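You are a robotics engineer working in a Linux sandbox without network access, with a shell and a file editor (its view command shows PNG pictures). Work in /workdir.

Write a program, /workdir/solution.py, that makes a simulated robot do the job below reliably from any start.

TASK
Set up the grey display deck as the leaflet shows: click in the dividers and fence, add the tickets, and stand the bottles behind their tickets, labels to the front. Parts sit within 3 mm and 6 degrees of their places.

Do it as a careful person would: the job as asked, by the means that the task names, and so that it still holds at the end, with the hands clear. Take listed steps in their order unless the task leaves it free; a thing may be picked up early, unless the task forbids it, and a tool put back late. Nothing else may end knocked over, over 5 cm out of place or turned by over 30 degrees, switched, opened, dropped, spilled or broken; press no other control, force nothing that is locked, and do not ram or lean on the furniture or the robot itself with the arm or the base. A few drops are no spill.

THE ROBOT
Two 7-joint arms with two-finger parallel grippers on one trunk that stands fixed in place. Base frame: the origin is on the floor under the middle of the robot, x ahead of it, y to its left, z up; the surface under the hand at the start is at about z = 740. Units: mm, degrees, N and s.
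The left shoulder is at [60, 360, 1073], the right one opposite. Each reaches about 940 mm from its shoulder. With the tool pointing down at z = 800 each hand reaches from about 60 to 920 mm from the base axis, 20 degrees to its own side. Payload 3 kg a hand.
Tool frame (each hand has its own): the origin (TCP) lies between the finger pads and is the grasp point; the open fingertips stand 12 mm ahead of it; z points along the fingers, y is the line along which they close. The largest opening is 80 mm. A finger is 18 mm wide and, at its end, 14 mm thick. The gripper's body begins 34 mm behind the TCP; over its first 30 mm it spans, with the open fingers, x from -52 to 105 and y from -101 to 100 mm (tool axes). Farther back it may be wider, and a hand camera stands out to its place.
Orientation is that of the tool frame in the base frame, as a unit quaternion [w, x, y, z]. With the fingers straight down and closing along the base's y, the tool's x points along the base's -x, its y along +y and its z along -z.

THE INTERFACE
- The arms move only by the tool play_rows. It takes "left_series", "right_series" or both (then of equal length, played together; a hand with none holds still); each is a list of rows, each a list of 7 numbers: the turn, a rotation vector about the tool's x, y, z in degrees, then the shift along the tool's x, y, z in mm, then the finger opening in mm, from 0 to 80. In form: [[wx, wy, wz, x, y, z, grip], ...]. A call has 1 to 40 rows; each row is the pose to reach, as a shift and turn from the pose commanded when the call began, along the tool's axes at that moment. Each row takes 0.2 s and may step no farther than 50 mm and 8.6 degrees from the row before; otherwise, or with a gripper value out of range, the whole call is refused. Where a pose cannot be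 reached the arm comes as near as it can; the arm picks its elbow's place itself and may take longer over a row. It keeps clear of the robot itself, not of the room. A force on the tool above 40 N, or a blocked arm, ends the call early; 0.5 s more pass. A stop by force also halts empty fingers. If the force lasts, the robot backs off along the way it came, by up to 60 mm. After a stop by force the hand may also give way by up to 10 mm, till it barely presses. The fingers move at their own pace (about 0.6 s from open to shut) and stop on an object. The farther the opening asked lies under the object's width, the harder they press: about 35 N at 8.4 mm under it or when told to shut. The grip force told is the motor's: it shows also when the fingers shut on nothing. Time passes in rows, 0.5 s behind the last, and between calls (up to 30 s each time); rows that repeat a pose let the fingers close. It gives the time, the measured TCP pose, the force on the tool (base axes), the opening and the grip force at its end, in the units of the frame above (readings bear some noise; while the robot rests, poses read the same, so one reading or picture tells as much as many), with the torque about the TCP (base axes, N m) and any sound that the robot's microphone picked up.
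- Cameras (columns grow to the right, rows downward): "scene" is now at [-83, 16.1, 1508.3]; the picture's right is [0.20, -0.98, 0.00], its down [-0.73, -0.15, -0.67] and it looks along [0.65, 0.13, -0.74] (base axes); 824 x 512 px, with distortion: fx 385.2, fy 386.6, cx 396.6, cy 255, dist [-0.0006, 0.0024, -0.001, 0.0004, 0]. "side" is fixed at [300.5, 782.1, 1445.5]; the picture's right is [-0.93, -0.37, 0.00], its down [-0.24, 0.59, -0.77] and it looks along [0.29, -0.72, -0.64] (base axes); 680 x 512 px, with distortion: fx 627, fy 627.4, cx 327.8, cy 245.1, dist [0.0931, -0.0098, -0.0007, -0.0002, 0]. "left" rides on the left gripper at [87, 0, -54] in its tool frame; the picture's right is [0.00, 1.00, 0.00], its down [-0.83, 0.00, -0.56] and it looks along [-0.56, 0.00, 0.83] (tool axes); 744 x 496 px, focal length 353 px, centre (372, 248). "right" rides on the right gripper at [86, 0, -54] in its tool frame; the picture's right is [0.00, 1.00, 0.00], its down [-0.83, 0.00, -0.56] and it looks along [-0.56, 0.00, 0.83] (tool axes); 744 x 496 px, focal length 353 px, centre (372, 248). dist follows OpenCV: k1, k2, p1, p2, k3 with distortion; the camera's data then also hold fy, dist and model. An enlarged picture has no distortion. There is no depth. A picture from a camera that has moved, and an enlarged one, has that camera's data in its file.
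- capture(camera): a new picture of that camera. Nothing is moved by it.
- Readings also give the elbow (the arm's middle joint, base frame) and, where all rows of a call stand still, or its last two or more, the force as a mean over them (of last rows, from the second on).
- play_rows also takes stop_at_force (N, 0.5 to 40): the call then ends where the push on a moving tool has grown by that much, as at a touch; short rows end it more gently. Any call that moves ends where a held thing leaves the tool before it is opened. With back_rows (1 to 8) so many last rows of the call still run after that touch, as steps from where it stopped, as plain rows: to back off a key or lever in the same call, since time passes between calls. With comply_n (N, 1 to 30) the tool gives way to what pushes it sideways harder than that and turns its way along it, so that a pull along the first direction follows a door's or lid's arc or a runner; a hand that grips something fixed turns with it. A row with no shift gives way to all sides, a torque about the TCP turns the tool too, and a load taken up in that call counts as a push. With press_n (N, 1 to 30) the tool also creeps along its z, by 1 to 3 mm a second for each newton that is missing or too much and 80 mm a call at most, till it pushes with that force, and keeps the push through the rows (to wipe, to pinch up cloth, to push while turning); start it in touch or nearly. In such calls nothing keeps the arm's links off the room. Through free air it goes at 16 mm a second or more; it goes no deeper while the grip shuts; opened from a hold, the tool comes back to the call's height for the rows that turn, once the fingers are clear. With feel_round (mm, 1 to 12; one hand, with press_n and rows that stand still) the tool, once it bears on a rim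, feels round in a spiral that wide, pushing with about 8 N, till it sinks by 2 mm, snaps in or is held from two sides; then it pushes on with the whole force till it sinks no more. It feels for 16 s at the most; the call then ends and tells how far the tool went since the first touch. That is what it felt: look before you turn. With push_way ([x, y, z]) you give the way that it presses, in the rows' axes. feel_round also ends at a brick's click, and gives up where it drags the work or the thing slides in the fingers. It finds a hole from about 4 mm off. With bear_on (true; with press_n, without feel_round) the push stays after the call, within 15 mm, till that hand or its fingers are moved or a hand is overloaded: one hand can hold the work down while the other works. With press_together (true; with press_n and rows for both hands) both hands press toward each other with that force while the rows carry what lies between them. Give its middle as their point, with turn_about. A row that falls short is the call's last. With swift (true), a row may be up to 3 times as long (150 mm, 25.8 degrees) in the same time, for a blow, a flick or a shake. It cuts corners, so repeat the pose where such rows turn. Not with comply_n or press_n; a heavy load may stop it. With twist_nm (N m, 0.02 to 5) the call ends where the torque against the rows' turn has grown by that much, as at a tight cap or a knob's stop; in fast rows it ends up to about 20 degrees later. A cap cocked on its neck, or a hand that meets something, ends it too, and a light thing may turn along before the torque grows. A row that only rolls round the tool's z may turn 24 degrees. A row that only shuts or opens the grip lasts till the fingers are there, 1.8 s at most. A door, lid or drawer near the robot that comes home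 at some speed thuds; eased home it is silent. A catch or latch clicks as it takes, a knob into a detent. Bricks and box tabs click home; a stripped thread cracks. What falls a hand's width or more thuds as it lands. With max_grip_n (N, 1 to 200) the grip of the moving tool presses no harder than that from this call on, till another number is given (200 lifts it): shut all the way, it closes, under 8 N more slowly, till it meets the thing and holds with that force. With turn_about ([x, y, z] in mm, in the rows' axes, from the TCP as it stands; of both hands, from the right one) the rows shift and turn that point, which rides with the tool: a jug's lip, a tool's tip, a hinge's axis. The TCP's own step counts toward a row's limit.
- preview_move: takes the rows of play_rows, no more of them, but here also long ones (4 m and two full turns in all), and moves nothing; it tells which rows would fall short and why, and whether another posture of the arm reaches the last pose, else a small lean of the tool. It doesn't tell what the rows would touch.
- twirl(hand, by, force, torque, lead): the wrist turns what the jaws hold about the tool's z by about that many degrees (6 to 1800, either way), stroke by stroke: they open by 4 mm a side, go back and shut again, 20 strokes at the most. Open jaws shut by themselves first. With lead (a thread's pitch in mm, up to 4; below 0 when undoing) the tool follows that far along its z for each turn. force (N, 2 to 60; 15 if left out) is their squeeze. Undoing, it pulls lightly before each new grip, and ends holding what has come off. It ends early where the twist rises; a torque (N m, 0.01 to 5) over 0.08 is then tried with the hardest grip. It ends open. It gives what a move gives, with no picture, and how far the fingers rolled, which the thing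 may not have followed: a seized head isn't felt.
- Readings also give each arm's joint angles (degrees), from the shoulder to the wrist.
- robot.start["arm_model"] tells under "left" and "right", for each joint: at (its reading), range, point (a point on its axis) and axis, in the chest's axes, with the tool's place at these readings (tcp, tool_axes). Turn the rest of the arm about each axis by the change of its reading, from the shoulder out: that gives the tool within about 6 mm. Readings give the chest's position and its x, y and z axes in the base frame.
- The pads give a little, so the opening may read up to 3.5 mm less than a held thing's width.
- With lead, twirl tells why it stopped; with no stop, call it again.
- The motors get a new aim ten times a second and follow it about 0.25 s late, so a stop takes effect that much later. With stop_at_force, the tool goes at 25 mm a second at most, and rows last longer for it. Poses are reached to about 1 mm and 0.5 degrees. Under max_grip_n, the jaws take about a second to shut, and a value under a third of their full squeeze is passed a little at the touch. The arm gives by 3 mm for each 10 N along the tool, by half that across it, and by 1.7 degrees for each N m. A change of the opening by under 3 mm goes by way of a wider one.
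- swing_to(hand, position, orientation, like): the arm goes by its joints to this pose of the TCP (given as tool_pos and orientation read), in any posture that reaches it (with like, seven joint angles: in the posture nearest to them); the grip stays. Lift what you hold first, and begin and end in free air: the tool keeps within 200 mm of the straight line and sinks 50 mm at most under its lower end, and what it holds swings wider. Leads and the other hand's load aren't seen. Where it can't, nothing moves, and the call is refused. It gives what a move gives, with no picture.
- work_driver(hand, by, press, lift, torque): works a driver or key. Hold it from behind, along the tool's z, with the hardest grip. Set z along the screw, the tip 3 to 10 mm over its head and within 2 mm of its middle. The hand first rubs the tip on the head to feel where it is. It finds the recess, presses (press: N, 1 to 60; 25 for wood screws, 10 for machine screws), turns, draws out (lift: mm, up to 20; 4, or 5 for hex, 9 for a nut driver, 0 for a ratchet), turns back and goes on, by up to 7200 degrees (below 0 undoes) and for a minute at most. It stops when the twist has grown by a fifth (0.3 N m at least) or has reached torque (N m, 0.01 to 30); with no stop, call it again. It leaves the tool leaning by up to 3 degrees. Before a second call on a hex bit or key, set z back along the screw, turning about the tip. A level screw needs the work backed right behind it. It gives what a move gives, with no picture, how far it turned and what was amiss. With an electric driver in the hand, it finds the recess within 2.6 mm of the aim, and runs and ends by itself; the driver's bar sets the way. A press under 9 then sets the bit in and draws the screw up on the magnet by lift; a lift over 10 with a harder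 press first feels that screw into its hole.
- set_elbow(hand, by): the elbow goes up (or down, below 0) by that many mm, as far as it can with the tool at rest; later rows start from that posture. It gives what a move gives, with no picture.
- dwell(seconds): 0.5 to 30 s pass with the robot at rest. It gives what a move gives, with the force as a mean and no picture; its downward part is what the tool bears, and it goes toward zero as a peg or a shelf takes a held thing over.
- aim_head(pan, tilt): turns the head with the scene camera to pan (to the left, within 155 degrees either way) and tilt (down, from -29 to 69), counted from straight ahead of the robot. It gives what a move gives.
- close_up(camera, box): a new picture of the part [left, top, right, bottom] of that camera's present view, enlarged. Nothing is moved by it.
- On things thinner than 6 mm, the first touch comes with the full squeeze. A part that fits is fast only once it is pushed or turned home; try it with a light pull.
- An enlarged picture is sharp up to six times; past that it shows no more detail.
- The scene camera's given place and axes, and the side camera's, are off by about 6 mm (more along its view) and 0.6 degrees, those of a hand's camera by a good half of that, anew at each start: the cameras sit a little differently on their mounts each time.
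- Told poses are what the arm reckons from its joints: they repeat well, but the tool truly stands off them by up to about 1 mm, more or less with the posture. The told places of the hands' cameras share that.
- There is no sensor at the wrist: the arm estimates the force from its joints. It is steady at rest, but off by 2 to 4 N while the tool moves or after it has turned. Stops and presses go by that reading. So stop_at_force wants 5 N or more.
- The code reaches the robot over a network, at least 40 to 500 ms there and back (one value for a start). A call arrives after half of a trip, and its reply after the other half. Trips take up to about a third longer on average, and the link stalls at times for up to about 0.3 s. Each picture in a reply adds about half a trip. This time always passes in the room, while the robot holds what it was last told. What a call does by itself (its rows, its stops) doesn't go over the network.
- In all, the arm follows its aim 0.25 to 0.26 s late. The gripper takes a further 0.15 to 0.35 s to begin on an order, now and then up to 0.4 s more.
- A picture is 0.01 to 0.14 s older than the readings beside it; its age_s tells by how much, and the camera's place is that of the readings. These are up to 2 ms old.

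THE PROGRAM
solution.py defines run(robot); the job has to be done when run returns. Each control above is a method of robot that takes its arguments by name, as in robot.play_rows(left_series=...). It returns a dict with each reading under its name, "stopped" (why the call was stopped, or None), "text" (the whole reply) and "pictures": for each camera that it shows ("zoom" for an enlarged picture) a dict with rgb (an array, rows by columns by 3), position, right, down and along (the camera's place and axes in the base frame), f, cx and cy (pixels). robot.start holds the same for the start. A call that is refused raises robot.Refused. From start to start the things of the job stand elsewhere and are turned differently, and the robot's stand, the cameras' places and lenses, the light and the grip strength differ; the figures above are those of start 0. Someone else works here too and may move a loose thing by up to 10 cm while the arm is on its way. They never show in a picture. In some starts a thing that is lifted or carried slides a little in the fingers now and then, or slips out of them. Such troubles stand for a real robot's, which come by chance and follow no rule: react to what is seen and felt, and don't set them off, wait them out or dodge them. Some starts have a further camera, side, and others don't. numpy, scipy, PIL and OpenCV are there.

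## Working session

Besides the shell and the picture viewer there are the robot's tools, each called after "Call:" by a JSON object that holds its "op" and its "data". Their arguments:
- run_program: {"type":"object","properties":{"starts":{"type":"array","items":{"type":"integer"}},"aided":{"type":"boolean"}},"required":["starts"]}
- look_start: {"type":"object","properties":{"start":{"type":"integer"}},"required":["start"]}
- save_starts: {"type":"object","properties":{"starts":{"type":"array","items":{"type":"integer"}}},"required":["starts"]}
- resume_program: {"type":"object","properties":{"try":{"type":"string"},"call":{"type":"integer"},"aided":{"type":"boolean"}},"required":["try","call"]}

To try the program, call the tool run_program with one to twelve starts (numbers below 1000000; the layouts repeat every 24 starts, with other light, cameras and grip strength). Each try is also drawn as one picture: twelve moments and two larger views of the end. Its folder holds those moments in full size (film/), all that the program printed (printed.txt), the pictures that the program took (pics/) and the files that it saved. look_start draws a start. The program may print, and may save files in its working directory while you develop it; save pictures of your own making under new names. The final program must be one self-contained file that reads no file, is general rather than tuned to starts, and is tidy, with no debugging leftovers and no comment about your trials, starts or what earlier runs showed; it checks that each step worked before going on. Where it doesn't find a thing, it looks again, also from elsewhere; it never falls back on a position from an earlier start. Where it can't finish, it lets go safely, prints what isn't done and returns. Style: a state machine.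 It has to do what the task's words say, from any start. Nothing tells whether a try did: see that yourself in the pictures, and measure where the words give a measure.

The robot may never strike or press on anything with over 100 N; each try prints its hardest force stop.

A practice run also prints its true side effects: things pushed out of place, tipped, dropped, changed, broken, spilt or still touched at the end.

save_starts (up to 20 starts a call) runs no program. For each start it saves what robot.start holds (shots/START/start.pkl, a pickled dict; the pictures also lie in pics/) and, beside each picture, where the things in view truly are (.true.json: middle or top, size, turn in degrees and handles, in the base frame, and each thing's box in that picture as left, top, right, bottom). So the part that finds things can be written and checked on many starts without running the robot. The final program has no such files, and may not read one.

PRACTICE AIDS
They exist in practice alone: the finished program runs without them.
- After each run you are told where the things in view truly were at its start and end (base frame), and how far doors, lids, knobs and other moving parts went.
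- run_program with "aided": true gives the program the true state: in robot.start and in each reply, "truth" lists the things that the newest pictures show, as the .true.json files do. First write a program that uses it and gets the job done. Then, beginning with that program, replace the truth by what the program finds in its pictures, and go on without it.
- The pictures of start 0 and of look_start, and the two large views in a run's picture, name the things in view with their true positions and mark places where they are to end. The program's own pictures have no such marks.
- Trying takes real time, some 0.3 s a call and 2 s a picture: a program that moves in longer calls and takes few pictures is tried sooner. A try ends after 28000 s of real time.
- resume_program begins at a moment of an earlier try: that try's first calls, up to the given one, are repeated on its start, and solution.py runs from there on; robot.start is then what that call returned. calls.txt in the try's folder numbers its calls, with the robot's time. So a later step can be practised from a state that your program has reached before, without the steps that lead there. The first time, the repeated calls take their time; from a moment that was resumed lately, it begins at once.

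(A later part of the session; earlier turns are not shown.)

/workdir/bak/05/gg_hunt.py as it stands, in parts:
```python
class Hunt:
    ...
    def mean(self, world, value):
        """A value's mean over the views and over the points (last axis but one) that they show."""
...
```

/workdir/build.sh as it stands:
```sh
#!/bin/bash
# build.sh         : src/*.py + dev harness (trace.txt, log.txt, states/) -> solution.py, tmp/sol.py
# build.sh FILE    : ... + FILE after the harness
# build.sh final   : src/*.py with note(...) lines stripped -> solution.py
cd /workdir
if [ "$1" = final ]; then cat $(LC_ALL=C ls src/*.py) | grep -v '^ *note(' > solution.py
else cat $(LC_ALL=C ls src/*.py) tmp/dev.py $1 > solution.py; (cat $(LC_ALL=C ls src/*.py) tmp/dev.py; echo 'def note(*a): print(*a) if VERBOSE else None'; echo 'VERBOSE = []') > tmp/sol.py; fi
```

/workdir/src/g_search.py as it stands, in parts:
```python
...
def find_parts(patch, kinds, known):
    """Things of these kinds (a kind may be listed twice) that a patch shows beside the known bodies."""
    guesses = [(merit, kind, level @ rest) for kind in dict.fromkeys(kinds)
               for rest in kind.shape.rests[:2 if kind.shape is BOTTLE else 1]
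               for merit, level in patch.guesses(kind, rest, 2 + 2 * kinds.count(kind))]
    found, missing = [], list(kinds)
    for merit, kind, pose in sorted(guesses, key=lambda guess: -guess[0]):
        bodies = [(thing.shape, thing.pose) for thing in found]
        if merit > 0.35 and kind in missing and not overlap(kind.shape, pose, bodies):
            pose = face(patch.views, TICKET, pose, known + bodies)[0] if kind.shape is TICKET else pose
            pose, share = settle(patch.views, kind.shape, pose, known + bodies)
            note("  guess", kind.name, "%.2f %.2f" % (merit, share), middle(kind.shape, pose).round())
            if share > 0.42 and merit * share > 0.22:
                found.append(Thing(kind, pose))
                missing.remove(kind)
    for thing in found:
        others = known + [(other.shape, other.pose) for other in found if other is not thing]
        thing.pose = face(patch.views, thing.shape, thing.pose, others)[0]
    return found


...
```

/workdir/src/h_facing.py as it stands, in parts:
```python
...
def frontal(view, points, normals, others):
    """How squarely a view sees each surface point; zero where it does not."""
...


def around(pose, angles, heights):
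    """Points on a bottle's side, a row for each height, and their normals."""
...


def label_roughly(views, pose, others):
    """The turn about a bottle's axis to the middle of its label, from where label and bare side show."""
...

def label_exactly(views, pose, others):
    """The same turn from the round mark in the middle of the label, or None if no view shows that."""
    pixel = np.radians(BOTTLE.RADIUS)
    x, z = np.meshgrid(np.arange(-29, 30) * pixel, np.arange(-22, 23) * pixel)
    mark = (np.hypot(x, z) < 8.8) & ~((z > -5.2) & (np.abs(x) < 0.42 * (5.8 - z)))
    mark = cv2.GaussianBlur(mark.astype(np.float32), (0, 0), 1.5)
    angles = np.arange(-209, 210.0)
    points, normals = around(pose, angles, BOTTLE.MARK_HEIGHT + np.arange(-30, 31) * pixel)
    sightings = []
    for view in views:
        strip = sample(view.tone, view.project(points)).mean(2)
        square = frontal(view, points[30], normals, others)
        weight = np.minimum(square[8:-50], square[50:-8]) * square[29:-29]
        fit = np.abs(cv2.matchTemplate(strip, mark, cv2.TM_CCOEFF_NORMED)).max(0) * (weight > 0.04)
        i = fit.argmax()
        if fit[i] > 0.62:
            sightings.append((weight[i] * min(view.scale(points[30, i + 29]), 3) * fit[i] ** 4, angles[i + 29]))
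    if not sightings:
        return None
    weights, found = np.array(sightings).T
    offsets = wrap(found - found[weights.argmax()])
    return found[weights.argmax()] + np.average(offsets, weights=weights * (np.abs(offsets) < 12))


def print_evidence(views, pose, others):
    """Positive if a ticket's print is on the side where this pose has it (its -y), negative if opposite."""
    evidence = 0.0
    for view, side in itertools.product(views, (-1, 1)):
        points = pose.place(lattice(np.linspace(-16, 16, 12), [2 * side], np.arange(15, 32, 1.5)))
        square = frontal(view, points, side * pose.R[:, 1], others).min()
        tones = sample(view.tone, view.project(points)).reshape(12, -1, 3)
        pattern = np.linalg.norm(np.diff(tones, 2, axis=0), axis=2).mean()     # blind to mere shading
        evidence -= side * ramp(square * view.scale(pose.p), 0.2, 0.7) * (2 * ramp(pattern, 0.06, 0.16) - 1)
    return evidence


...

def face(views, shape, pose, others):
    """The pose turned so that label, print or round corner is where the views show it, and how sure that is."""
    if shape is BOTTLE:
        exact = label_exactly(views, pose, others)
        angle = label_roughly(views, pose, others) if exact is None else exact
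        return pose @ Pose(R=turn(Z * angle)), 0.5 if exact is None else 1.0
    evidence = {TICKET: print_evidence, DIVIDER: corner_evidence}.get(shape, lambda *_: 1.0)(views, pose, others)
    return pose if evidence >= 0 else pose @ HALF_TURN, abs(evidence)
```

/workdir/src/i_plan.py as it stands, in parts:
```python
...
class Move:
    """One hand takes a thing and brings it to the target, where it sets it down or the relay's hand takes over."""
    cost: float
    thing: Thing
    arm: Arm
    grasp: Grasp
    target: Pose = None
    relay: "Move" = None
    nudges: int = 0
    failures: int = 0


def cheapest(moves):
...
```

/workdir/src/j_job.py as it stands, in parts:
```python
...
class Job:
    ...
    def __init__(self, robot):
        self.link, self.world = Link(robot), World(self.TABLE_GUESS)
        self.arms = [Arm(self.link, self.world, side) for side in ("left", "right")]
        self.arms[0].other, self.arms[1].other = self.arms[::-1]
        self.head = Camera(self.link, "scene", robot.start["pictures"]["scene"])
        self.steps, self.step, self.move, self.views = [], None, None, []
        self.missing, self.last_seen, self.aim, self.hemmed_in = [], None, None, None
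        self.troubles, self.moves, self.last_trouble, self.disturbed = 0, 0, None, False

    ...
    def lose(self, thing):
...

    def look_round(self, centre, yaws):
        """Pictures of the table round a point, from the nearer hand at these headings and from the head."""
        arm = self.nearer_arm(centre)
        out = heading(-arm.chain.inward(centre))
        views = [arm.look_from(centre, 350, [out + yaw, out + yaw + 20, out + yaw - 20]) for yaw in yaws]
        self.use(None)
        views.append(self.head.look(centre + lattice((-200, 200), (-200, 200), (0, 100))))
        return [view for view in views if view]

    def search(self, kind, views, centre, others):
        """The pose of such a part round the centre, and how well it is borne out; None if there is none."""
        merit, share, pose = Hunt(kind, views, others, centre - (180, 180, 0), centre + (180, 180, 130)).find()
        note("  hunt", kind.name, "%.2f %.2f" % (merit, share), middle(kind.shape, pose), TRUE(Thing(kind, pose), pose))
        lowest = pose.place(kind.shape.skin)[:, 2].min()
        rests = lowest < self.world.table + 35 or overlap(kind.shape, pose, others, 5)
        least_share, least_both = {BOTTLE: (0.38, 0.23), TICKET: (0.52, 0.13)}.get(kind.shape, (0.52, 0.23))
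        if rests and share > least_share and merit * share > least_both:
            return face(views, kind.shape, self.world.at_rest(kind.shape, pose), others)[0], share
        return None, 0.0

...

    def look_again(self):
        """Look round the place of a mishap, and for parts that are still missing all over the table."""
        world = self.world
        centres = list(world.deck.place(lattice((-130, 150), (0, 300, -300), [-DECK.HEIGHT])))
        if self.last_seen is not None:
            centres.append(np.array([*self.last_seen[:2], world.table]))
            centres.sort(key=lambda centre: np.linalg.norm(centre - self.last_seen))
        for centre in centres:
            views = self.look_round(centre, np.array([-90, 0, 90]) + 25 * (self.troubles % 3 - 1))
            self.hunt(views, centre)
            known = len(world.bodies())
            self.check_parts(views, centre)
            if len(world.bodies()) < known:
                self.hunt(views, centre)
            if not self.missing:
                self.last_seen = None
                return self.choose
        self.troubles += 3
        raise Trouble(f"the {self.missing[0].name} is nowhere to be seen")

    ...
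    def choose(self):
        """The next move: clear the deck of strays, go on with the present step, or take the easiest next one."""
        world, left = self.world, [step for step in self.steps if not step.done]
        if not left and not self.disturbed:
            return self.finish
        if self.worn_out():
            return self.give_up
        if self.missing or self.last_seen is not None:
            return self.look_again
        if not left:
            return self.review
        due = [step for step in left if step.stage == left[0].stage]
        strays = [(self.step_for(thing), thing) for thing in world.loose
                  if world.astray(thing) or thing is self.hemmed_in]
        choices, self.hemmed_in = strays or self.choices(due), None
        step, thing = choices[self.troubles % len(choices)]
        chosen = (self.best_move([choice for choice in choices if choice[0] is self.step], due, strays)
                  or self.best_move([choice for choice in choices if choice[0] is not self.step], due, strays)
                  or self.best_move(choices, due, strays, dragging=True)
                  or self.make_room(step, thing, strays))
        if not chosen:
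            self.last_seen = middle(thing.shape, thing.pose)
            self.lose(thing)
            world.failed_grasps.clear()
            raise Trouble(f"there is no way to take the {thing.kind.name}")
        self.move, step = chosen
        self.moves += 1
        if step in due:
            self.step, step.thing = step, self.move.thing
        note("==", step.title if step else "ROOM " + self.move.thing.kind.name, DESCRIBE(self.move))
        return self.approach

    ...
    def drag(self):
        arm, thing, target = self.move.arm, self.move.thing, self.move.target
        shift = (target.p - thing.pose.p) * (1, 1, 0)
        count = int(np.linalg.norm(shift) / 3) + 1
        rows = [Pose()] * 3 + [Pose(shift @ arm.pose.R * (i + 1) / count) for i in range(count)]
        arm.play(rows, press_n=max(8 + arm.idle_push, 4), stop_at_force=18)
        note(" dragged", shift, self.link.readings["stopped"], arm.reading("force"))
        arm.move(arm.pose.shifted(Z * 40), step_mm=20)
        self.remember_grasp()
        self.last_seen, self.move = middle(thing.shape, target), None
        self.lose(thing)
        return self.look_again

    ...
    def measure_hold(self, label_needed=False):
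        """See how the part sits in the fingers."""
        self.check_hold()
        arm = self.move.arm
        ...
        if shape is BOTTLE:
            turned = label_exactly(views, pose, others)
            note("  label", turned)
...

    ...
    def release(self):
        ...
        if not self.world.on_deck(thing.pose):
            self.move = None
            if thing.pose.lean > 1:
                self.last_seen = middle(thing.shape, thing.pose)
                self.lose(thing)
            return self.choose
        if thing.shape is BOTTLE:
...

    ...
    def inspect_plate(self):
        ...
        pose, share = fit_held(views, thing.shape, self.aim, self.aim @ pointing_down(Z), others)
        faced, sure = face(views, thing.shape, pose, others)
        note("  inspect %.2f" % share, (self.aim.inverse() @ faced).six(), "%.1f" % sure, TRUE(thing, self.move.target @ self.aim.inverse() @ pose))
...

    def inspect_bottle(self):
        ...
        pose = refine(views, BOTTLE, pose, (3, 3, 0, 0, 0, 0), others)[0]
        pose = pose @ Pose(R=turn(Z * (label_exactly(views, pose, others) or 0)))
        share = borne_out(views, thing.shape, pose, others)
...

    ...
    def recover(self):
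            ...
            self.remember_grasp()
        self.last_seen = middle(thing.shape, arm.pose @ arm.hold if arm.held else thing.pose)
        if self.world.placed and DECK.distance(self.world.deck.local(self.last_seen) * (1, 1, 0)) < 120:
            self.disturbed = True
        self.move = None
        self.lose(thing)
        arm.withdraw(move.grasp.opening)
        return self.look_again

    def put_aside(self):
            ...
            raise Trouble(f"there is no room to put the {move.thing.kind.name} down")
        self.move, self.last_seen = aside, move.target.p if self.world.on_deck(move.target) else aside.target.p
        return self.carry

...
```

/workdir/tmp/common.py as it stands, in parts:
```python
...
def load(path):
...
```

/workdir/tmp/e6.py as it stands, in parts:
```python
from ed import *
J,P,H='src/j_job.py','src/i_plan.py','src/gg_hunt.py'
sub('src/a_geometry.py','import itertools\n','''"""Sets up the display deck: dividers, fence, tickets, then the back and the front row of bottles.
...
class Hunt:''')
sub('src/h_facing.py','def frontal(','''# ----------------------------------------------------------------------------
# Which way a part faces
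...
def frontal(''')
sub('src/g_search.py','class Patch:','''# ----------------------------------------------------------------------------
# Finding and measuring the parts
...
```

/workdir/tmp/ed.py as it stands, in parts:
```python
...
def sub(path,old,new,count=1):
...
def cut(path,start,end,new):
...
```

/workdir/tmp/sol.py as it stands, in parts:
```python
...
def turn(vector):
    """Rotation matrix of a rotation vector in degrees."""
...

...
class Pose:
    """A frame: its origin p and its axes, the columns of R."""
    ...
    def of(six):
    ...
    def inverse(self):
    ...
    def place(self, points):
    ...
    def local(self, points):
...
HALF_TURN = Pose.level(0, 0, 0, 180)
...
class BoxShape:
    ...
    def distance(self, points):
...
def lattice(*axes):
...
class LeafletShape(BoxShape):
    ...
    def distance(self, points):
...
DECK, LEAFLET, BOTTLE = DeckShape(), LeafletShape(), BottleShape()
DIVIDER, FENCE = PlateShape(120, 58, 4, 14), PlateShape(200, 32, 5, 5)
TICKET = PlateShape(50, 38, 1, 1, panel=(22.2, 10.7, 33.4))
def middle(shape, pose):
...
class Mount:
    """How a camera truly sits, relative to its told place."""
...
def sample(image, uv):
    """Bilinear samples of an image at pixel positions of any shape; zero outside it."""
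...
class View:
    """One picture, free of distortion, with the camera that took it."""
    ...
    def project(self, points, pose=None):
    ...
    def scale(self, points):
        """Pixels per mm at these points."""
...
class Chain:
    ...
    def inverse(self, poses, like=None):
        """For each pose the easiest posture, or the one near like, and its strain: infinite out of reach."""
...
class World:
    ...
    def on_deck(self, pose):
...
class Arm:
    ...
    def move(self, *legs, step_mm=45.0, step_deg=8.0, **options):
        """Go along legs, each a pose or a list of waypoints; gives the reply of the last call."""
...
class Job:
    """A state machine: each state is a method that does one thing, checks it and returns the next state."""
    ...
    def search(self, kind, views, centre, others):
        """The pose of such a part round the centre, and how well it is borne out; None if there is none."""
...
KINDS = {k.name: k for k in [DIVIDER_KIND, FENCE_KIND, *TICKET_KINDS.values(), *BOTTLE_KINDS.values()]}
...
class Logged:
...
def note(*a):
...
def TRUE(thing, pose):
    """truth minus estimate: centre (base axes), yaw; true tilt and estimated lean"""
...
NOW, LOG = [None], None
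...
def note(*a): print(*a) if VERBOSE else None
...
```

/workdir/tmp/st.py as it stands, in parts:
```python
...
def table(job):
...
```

```bash
cd /workdir/tmp && python3 - <<'E'
from ed import *
cut('src/h_facing.py','def label_exactly','def print_evidence','''def label_exactly(views, kind, pose, others):
    """The turn, of 50 degrees at most, to the round mark in the middle of the label; None if no view shows that."""
    pixel = np.radians(BOTTLE.RADIUS)
    x, z = np.meshgrid(np.arange(-29, 30) * pixel, np.arange(-22, 23) * pixel)
    mark = (np.hypot(x, z) < 8.8) & ~((z > -5.2) & (np.abs(x) < 0.42 * (5.8 - z)))
    shade = 1 if kind.paints[0][0] == "white" else -1     # the mark has the colour of the bottle itself
    mark = shade * cv2.GaussianBlur(mark.astype(np.float32), (0, 0), 1.5)
    angles = np.arange(-79, 80.0)
    points, normals = around(pose, angles, BOTTLE.MARK_HEIGHT + np.arange(-30, 31) * pixel)
    sightings = []
    for view in views:
        strip = sample(view.tone, view.project(points)).mean(2)
        square = frontal(view, points[30], normals, others)
        weight = np.minimum(square[8:-50], square[50:-8]) * square[29:-29]
        contrast = cv2.matchTemplate(strip, mark, cv2.TM_CCOEFF) / (mark.var() * mark.size)
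        fit = (cv2.matchTemplate(strip, mark, cv2.TM_CCOEFF_NORMED) * (contrast > 0.12)).max(0) * (weight > 0.04)
        i = fit.argmax()
        if fit[i] > 0.6:
            sightings.append((weight[i] * min(view.scale(points[30, i + 29]), 3) * fit[i] ** 4, angles[i + 29]))
    if not sightings:
        return None
    weights, found = np.array(sightings).T
    return np.average(found, weights=weights * (np.abs(found - found[weights.argmax()]) < 12))


''')
s=open('src/h_facing.py').read(); i=s.index('def face(')
open('src/h_facing.py','w').write(s[:i]+'''def face(views, kind, pose, others):
    """The pose turned so that label, print or round corner is where the views show it, and how sure that is."""
    if kind.shape is BOTTLE:
        pose = pose @ Pose(R=turn(Z * label_roughly(views, pose, others)))
        exact = label_exactly(views, kind, pose, others)
        return pose @ Pose(R=turn(Z * (exact or 0))), 0.5 if exact is None else 1.0
    evidence = {TICKET: print_evidence, DIVIDER: corner_evidence}.get(kind.shape, lambda *_: 1.0)(views, pose, others)
    return pose if evidence >= 0 else pose @ HALF_TURN, abs(evidence)


''')
sub('src/g_search.py','face(patch.views, TICKET, pose','face(patch.views, kind, pose')
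sub('src/g_search.py','face(patch.views, thing.shape,','face(patch.views, thing.kind,')
J='src/j_job.py'
sub(J,'face(views, kind.shape, self','face(views, kind, self')
sub(J,'face(views, thing.shape, pose','face(views, thing.kind, pose')
sub(J,'turned = label_exactly(views, pose, others)','turned = label_exactly(views, arm.held.kind, pose, others)')
sub(J,'(label_exactly(views, pose, others) or 0)','(label_exactly(views, thing.kind, pose, others) or 0)')
sub(J,'''        self.missing, self.last_seen, self.aim, self.hemmed_in = [], None, None, None
''','''        self.missing, self.spots = [], []     # the kinds of parts to be looked for, and places to be looked at
        self.aim, self.hemmed_in = None, None
''')
sub(J,'''    def look_round(self''','''    def lose_at(self, thing, pose):
        """A part is somewhere near this pose, and has to be looked at anew."""
        self.spots.append(middle(thing.shape, pose))
        self.lose(thing)

    def look_round(self''')
cut(J,'    def look_again(self):','            views = self.look_round(centre, np','''    def look_again(self):
        """Look round the places of mishaps, and for parts that are still missing all over the table."""
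        world = self.world
        spots = [np.array([*spot[:2], world.table]) for spot in self.spots]
        elsewhere = sorted(world.deck.place(lattice((-130, 150), (0, 300, -300), [-DECK.HEIGHT])),
                           key=lambda centre: np.linalg.norm(centre - spots[-1]) if spots else 0)
        for count, centre in enumerate(spots + elsewhere, 1):
''')
sub(J,'''            if not self.missing:
                self.last_seen = None
''','''            if not self.missing and count >= len(spots):
                self.spots = []
''')
sub(J,'if self.missing or self.last_seen is not None:','if self.missing or self.spots:')
sub(J,'''            self.last_seen = middle(thing.shape, thing.pose)
            self.lose(thing)
            world.failed''','''            self.lose_at(thing, thing.pose)
            world.failed''')
sub(J,'''        self.last_seen, self.move = middle(thing.shape, target), None
        self.lose(thing)
''','''        self.move = None
        self.lose_at(thing, target)
''')
sub(J,'''            self.move = None
            if thing.pose.lean > 1:
                self.last_seen = middle(thing.shape, thing.pose)
                self.lose(thing)
''','''            if thing.pose.lean > 1 or self.move.retreat:
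                self.lose_at(thing, thing.pose)
            self.move = None
''')
sub(J,'''        self.last_seen = middle(thing.shape, arm.pose @ arm.hold if arm.held else thing.pose)
        if self.world.placed and DECK.distance(self.world.deck.local(self.last_seen) * (1, 1, 0)) < 120:
            self.disturbed = True
        self.move = None
        self.lose(thing)
''','''        self.lose_at(thing, arm.pose @ arm.hold if arm.held else thing.pose)
        if self.world.placed and DECK.distance(self.world.deck.local(self.spots[-1]) * (1, 1, 0)) < 120:
            self.disturbed = True
        self.move = None
''')
sub(J,'''        self.move, self.last_seen = aside, move.target.p if self.world.on_deck(move.target) else aside.target.p
''','''        if self.world.on_deck(move.target):
            self.spots.append(move.target.p)
        self.move = replace(aside, retreat=True)
''')
sub('src/i_plan.py','''    failures: int = 0
''','''    failures: int = 0
    retreat: bool = False    # it only puts aside what could not be brought home
''')
E
cd .. && grep -n "last_seen" src/*.py tmp/dev.py tmp/exp_drop.py; grep -n "def via" -A32 src/i_plan.py | head -90; sed -n 90,170p tmp/dev.py
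```

```text
229:    def via(self, firsts, seconds=None, rest=Pose()):
230-        """The best of the first moves, to a spot on the table from which a second one can go on."""
231-        shape = self.thing.shape
232-        if not firsts:
233-            return None
234-        stages = [(cost, Pose.level(*spot, yaw) @ rest) for cost, spot in self.spots for yaw in range(0, 360, 24)]
235-        stages = [(cost, stage) for cost, stage in stages if self.obstacles.distance(shape, stage) > 15
236-                  and self.world.map.bare_around(stage.place(shape.skin)).min() > 10]
237-        firsts, seconds = self.best_few(firsts, 3), self.best_few(seconds or self.lasts, 3)
238-        if not stages:
239-            return None
240-        reach = {move: move.arm.chain.inverse([stage @ move.grasp.pose for _, stage in stages])
241-                 for move in firsts + seconds}
242-
243-        @cache
244-        def tightness(move, i):
245-            return self.tightness(move.arm, move.grasp, stages[i][1] @ move.grasp.pose, reach[move][0][i])
246-        options = [(cost + a.cost + b.cost + reach[a][1][i] + reach[b][1][i] + (a.arm is not b.arm), a, b, i)
247-                   for a in firsts for b in seconds for i, (cost, _) in enumerate(stages)]
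248-        best = Move(np.inf, self.thing, None, None)
249-        for cost, a, b, i in sorted(options, key=lambda option: option[0]):
250-            if cost >= best.cost:
251-                break
252-            cost += tightness(a, i) + tightness(b, i)
253-            if cost < best.cost:
254-                best = Move(cost, self.thing, a.arm, a.grasp, stages[i][1])
255-        return best if best.arm else None
256-
257:    def via_lying(self, firsts):
258-        """Lay the thing down where it is easy to take; if the hand may not lean so far, it keels over the rest."""
259-        shape, options = self.thing.shape, []
260-        for first in self.best_few(firsts, 2):
261-            tool = first.grasp.pose
262-            flat = lying(shape, -tool.R[:, 2])
263-            ahead = flat.R @ tool.R[:, 2]
264-            rest = Pose(R=turn(unit(np.cross(ahead, -Z)) * max(angle_between(ahead, -Z) - 28, 0)) @ flat.R)
265-            rest = rest.shifted(-middle(shape, rest))
266-            fingers = (rest @ tool).place(hand(first.grasp.opening).skin) - 3 * Z * (not first.grasp.by_touch)
267-            rest = rest.shifted(-Z * np.vstack([rest.place(shape.skin), fingers])[:, 2].min())
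268-            easiest = min((grasp for grasp in lying_grasps(shape, flat) if grasp.onward or shape is not BOTTLE),
269-                          key=lambda grasp: grasp.cost)
270-            flat = flat.shifted(-middle(shape, flat) * (1, 1, 0))
271-            again = replace(easiest, pose=rest.inverse() @ flat @ easiest.entry, skew=0)
272-            options.append(self.via([first], [Move(self.DETOUR, self.thing, arm, again) for arm in self.arms], rest))
273-        return cheapest(options)
274-
275-    def meeting(self, first, second):
276-        """Where in the air one hand can best pass the plate to the other: the cost and the plate's pose."""
277-        shape, side = self.thing.shape, -np.sign(first.grasp.pose.R[1, 2])
278-        turns = [turn(Z * yaw) @ turn(X * side * roll) for yaw in range(0, 360, 30) for roll in (35, 50)]
279-        turns = [R for R in turns if R[1] @ (side * Y - Z) * first.arm.sign > 0.5]
280-        poses = [Pose((x, y, self.world.table + height) - middle(shape, Pose(R=R)), R) for R in turns
281-                 for x, y, height in lattice((440, 540), (-90, 0, 90), (140, 190))]
282-        tools = [[pose @ move.grasp.pose for pose in poses] for move in (first, second)]
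283-        reach = [move.arm.chain.inverse(these) for move, these in zip((first, second), tools)]
284-        costs = reach[0][1] + reach[1][1] + [(pose.p[2] - self.world.table) / 60 for pose in poses]
285-        for i in np.argsort(costs)[:np.isfinite(costs).sum()]:
286-            arms = [move.arm.chain.balls(postures[i]) for move, (postures, _) in zip((first, second), reach)]
287-            rooms = [min(self.obstacles.room(hand(move.grasp.opening), these[i]),
288-                         self.obstacles.room_for_arm(move.arm.chain, postures[i]))
289-                     for move, these, (postures, _) in zip((first, second), tools, reach)]
        s.done, s.failures, s.thing = done, failures, None if i is None else things[i]
    job.step = None if state["step"] is None else job.steps[state["step"]]


def note(*a):
    robot = NOW[0]
    text = " ".join(str(x) for x in a)
    robot.file.write(f"    # {text}\n")
    LOG.write(f"{robot.count} {robot.t:.0f}s {text}\n")
    LOG.flush()


def TRUE(thing, pose):
    """truth minus estimate: centre (base axes), yaw; true tilt and estimated lean"""
    words = thing.kind.name.split()
    same = [t for t in getattr(NOW[0], "truth", []) if all(w in t["name"] for w in words) and "centre" in t]
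    if not same:
        return ""
    c = middle(thing.shape, pose)
    t = min(same[::-1], key=lambda t: np.linalg.norm(t["centre"] - c))
    yaw = wrap(t["yaw"] - pose.yaw - (90 if thing.shape in (BOTTLE, DIVIDER) else 0), 180 if thing.shape is FENCE else 360)
    return f"TRUE d{np.array(t['centre']) - c} yaw {yaw:.0f} tilt {t['tilt']}/{pose.lean:.1f}"


def DESCRIBE(m):
    return " ".join(str(x) for x in (m.arm.side, "cost %.1f" % m.cost, "grasp", m.grasp.pose.p, m.grasp.width, "skew", m.grasp.skew, "tilt %.0f" % (180 - (m.thing.pose @ m.grasp.entry).lean), "to", m.target.p, "%.0f" % m.target.yaw, "relay" * bool(m.relay)))


NOW, LOG = [None], None


def run(robot):
    global LOG
    np.set_printoptions(suppress=True, precision=1, linewidth=150)
    LOG = open("log.txt", "w")
    resumed = robot.start["time_s"] > 1
    path = open("/workdir/tmp/resume.txt").read().strip() if resumed else None
    NOW[0] = Logged(robot, int(os.path.basename(path)[:-4]) if resumed else 0)
    job = Job(NOW[0])
    choose = job.choose

    def choose_and_dump():
        dump(job)
        return choose()
    choose_and_dump.__name__ = "choose"
    job.choose = choose_and_dump
    t0 = time.time()
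    try:
        if resumed:
            restore(job, pickle.load(open(path, "rb")))
            job.run(job.choose)
        else:
            job.run(job.find_deck)
    except OutOfTime:
        print("OUT OF REAL TIME")
    finally:
        note("END real %.0f s cpu %.0f s" % (time.time() - t0, time.process_time()))


def save_case(job, views, centre, path):
    w = job.world
    pickle.dump(dict(views=[dict(rgb=v.rgb, pose=v.pose.six(), f=v.f, centre=v.centre,
                                 blockers=[(s.boxes[-1][1][1] * -2, p.six()) for s, p in v.blockers]) for v in views],
                     table=w.table, deck=w.deck.six(), leaflet=w.leaflet.six(), centre=centre,
                     things=[(t.kind.name, t.pose.six(), t in w.placed) for t in w.loose + w.placed],
                     missing=[k.name for k in job.missing], truth=list(NOW[0].truth) if NOW[0] else []), open(path, "wb"))


plain_look_round = Job.look_round


def look_round_and_save(self, centre, *a, **k):
    views = plain_look_round(self, centre, *a, **k)
    os.makedirs("cases", exist_ok=True)
    save_case(self, views, centre, f"cases/{NOW[0].count}.pkl")
    return views


Job.look_round = look_round_and_save
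```

```bash
cd /workdir && ./build.sh && python3 tmp/lint.py && cd tmp && cat > t_lab4.py <<'E'
from common import *
from sol import *
import glob,pickle,re,sys
seen=set(); out=[]
for run in sorted(glob.glob('/workdir/runs/0[12]*_start*'),reverse=True)[int(sys.argv[1])::2]:
    n=int(re.search(r'(\d+)$',run).group(1))
    sts=sorted(glob.glob(run+'/states/*.pkl'),key=lambda s:int(s.split('/')[-1][:-4]))
    if n in seen or not sts or n==68 or int(sts[0].split('/')[-1][:-4])>70: continue
    st=pickle.load(open(sts[0],'rb')); last=int(sts[0].split('/')[-1][:-4])
    things=[(k,Pose(p,R)) for k,p,R,_ in st['things']]
    bodies=[(KINDS[k].shape,p) for k,p in things]+[(DECK,Pose.of(st['deck']))]
    seen.add(n); views=[]
    for f in sorted(glob.glob(run+'/pics/0[0-4]*.png')):
        cam=f.split('_')[-1][:-4]; num=int(f.split('/')[-1][:3])
        if cam in('side','scene') or num==0 or num>last+2: continue
        views.append(View(load(f[:-4]),Mount(Pose.of(st['mounts'][{'left':1,'right':2,'zoom':0}[cam]]))))
    for k,pose in things:
        others=[b for b in bodies if b[1] is not pose]
        p,sure=face(views,KINDS[k],pose,others); d=(pose.inverse()@p).six()[5]
        if abs(d)>5 or sure<0.6: print(n,k,'lean %.0f'%pose.lean,'%.0f'%d,'%.2f'%sure)
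E
(python3 t_lab4.py 0 & python3 t_lab4.py 1; wait)
cat > exp_survey.py <<'E'


SWEEP = open("/workdir/tmp/sweep.txt").read()
plain_call = Logged.__getattr__
ALL = []


def collecting(self, name):
    call = plain_call(self, name)

    def wrapped(**kw):
        r = call(**kw)
        ALL.extend(r.get("truth") or [])
        return r
    return wrapped


Logged.__getattr__ = collecting


def survey_only(self):
    NOW[0].truth = ALL
    for thing in self.world.loose:
        others = self.world.bodies(without=thing)
        note("SURVEY", thing.kind.name, TRUE(thing, thing.pose))
    note("MISSING", [k.name for k in self.missing])
    return None


Job.choose = survey_only
E
echo x > sweep.txt; cd .. && ./build.sh tmp/exp_survey.py
```

```text
unused def __matmul__
unused local edges {'eye'}
unused def __call__
attrs never read set()
2602 lines
64 rose bottle lean 90 0 0.50
51 rose bottle lean 0 0 0.50
30 rose bottle lean 0 48 1.00
6 rose bottle lean 0 0 0.50
8 rose bottle lean 0 40 0.50
3 rose bottle lean 0 0 0.50
147 rose bottle lean 0 0 0.50
130 rose ticket lean 0 180 1.85
67 rose bottle lean 0 0 0.50
56 rose bottle lean 0 0 0.50
21 rose bottle lean 0 0 0.50
```

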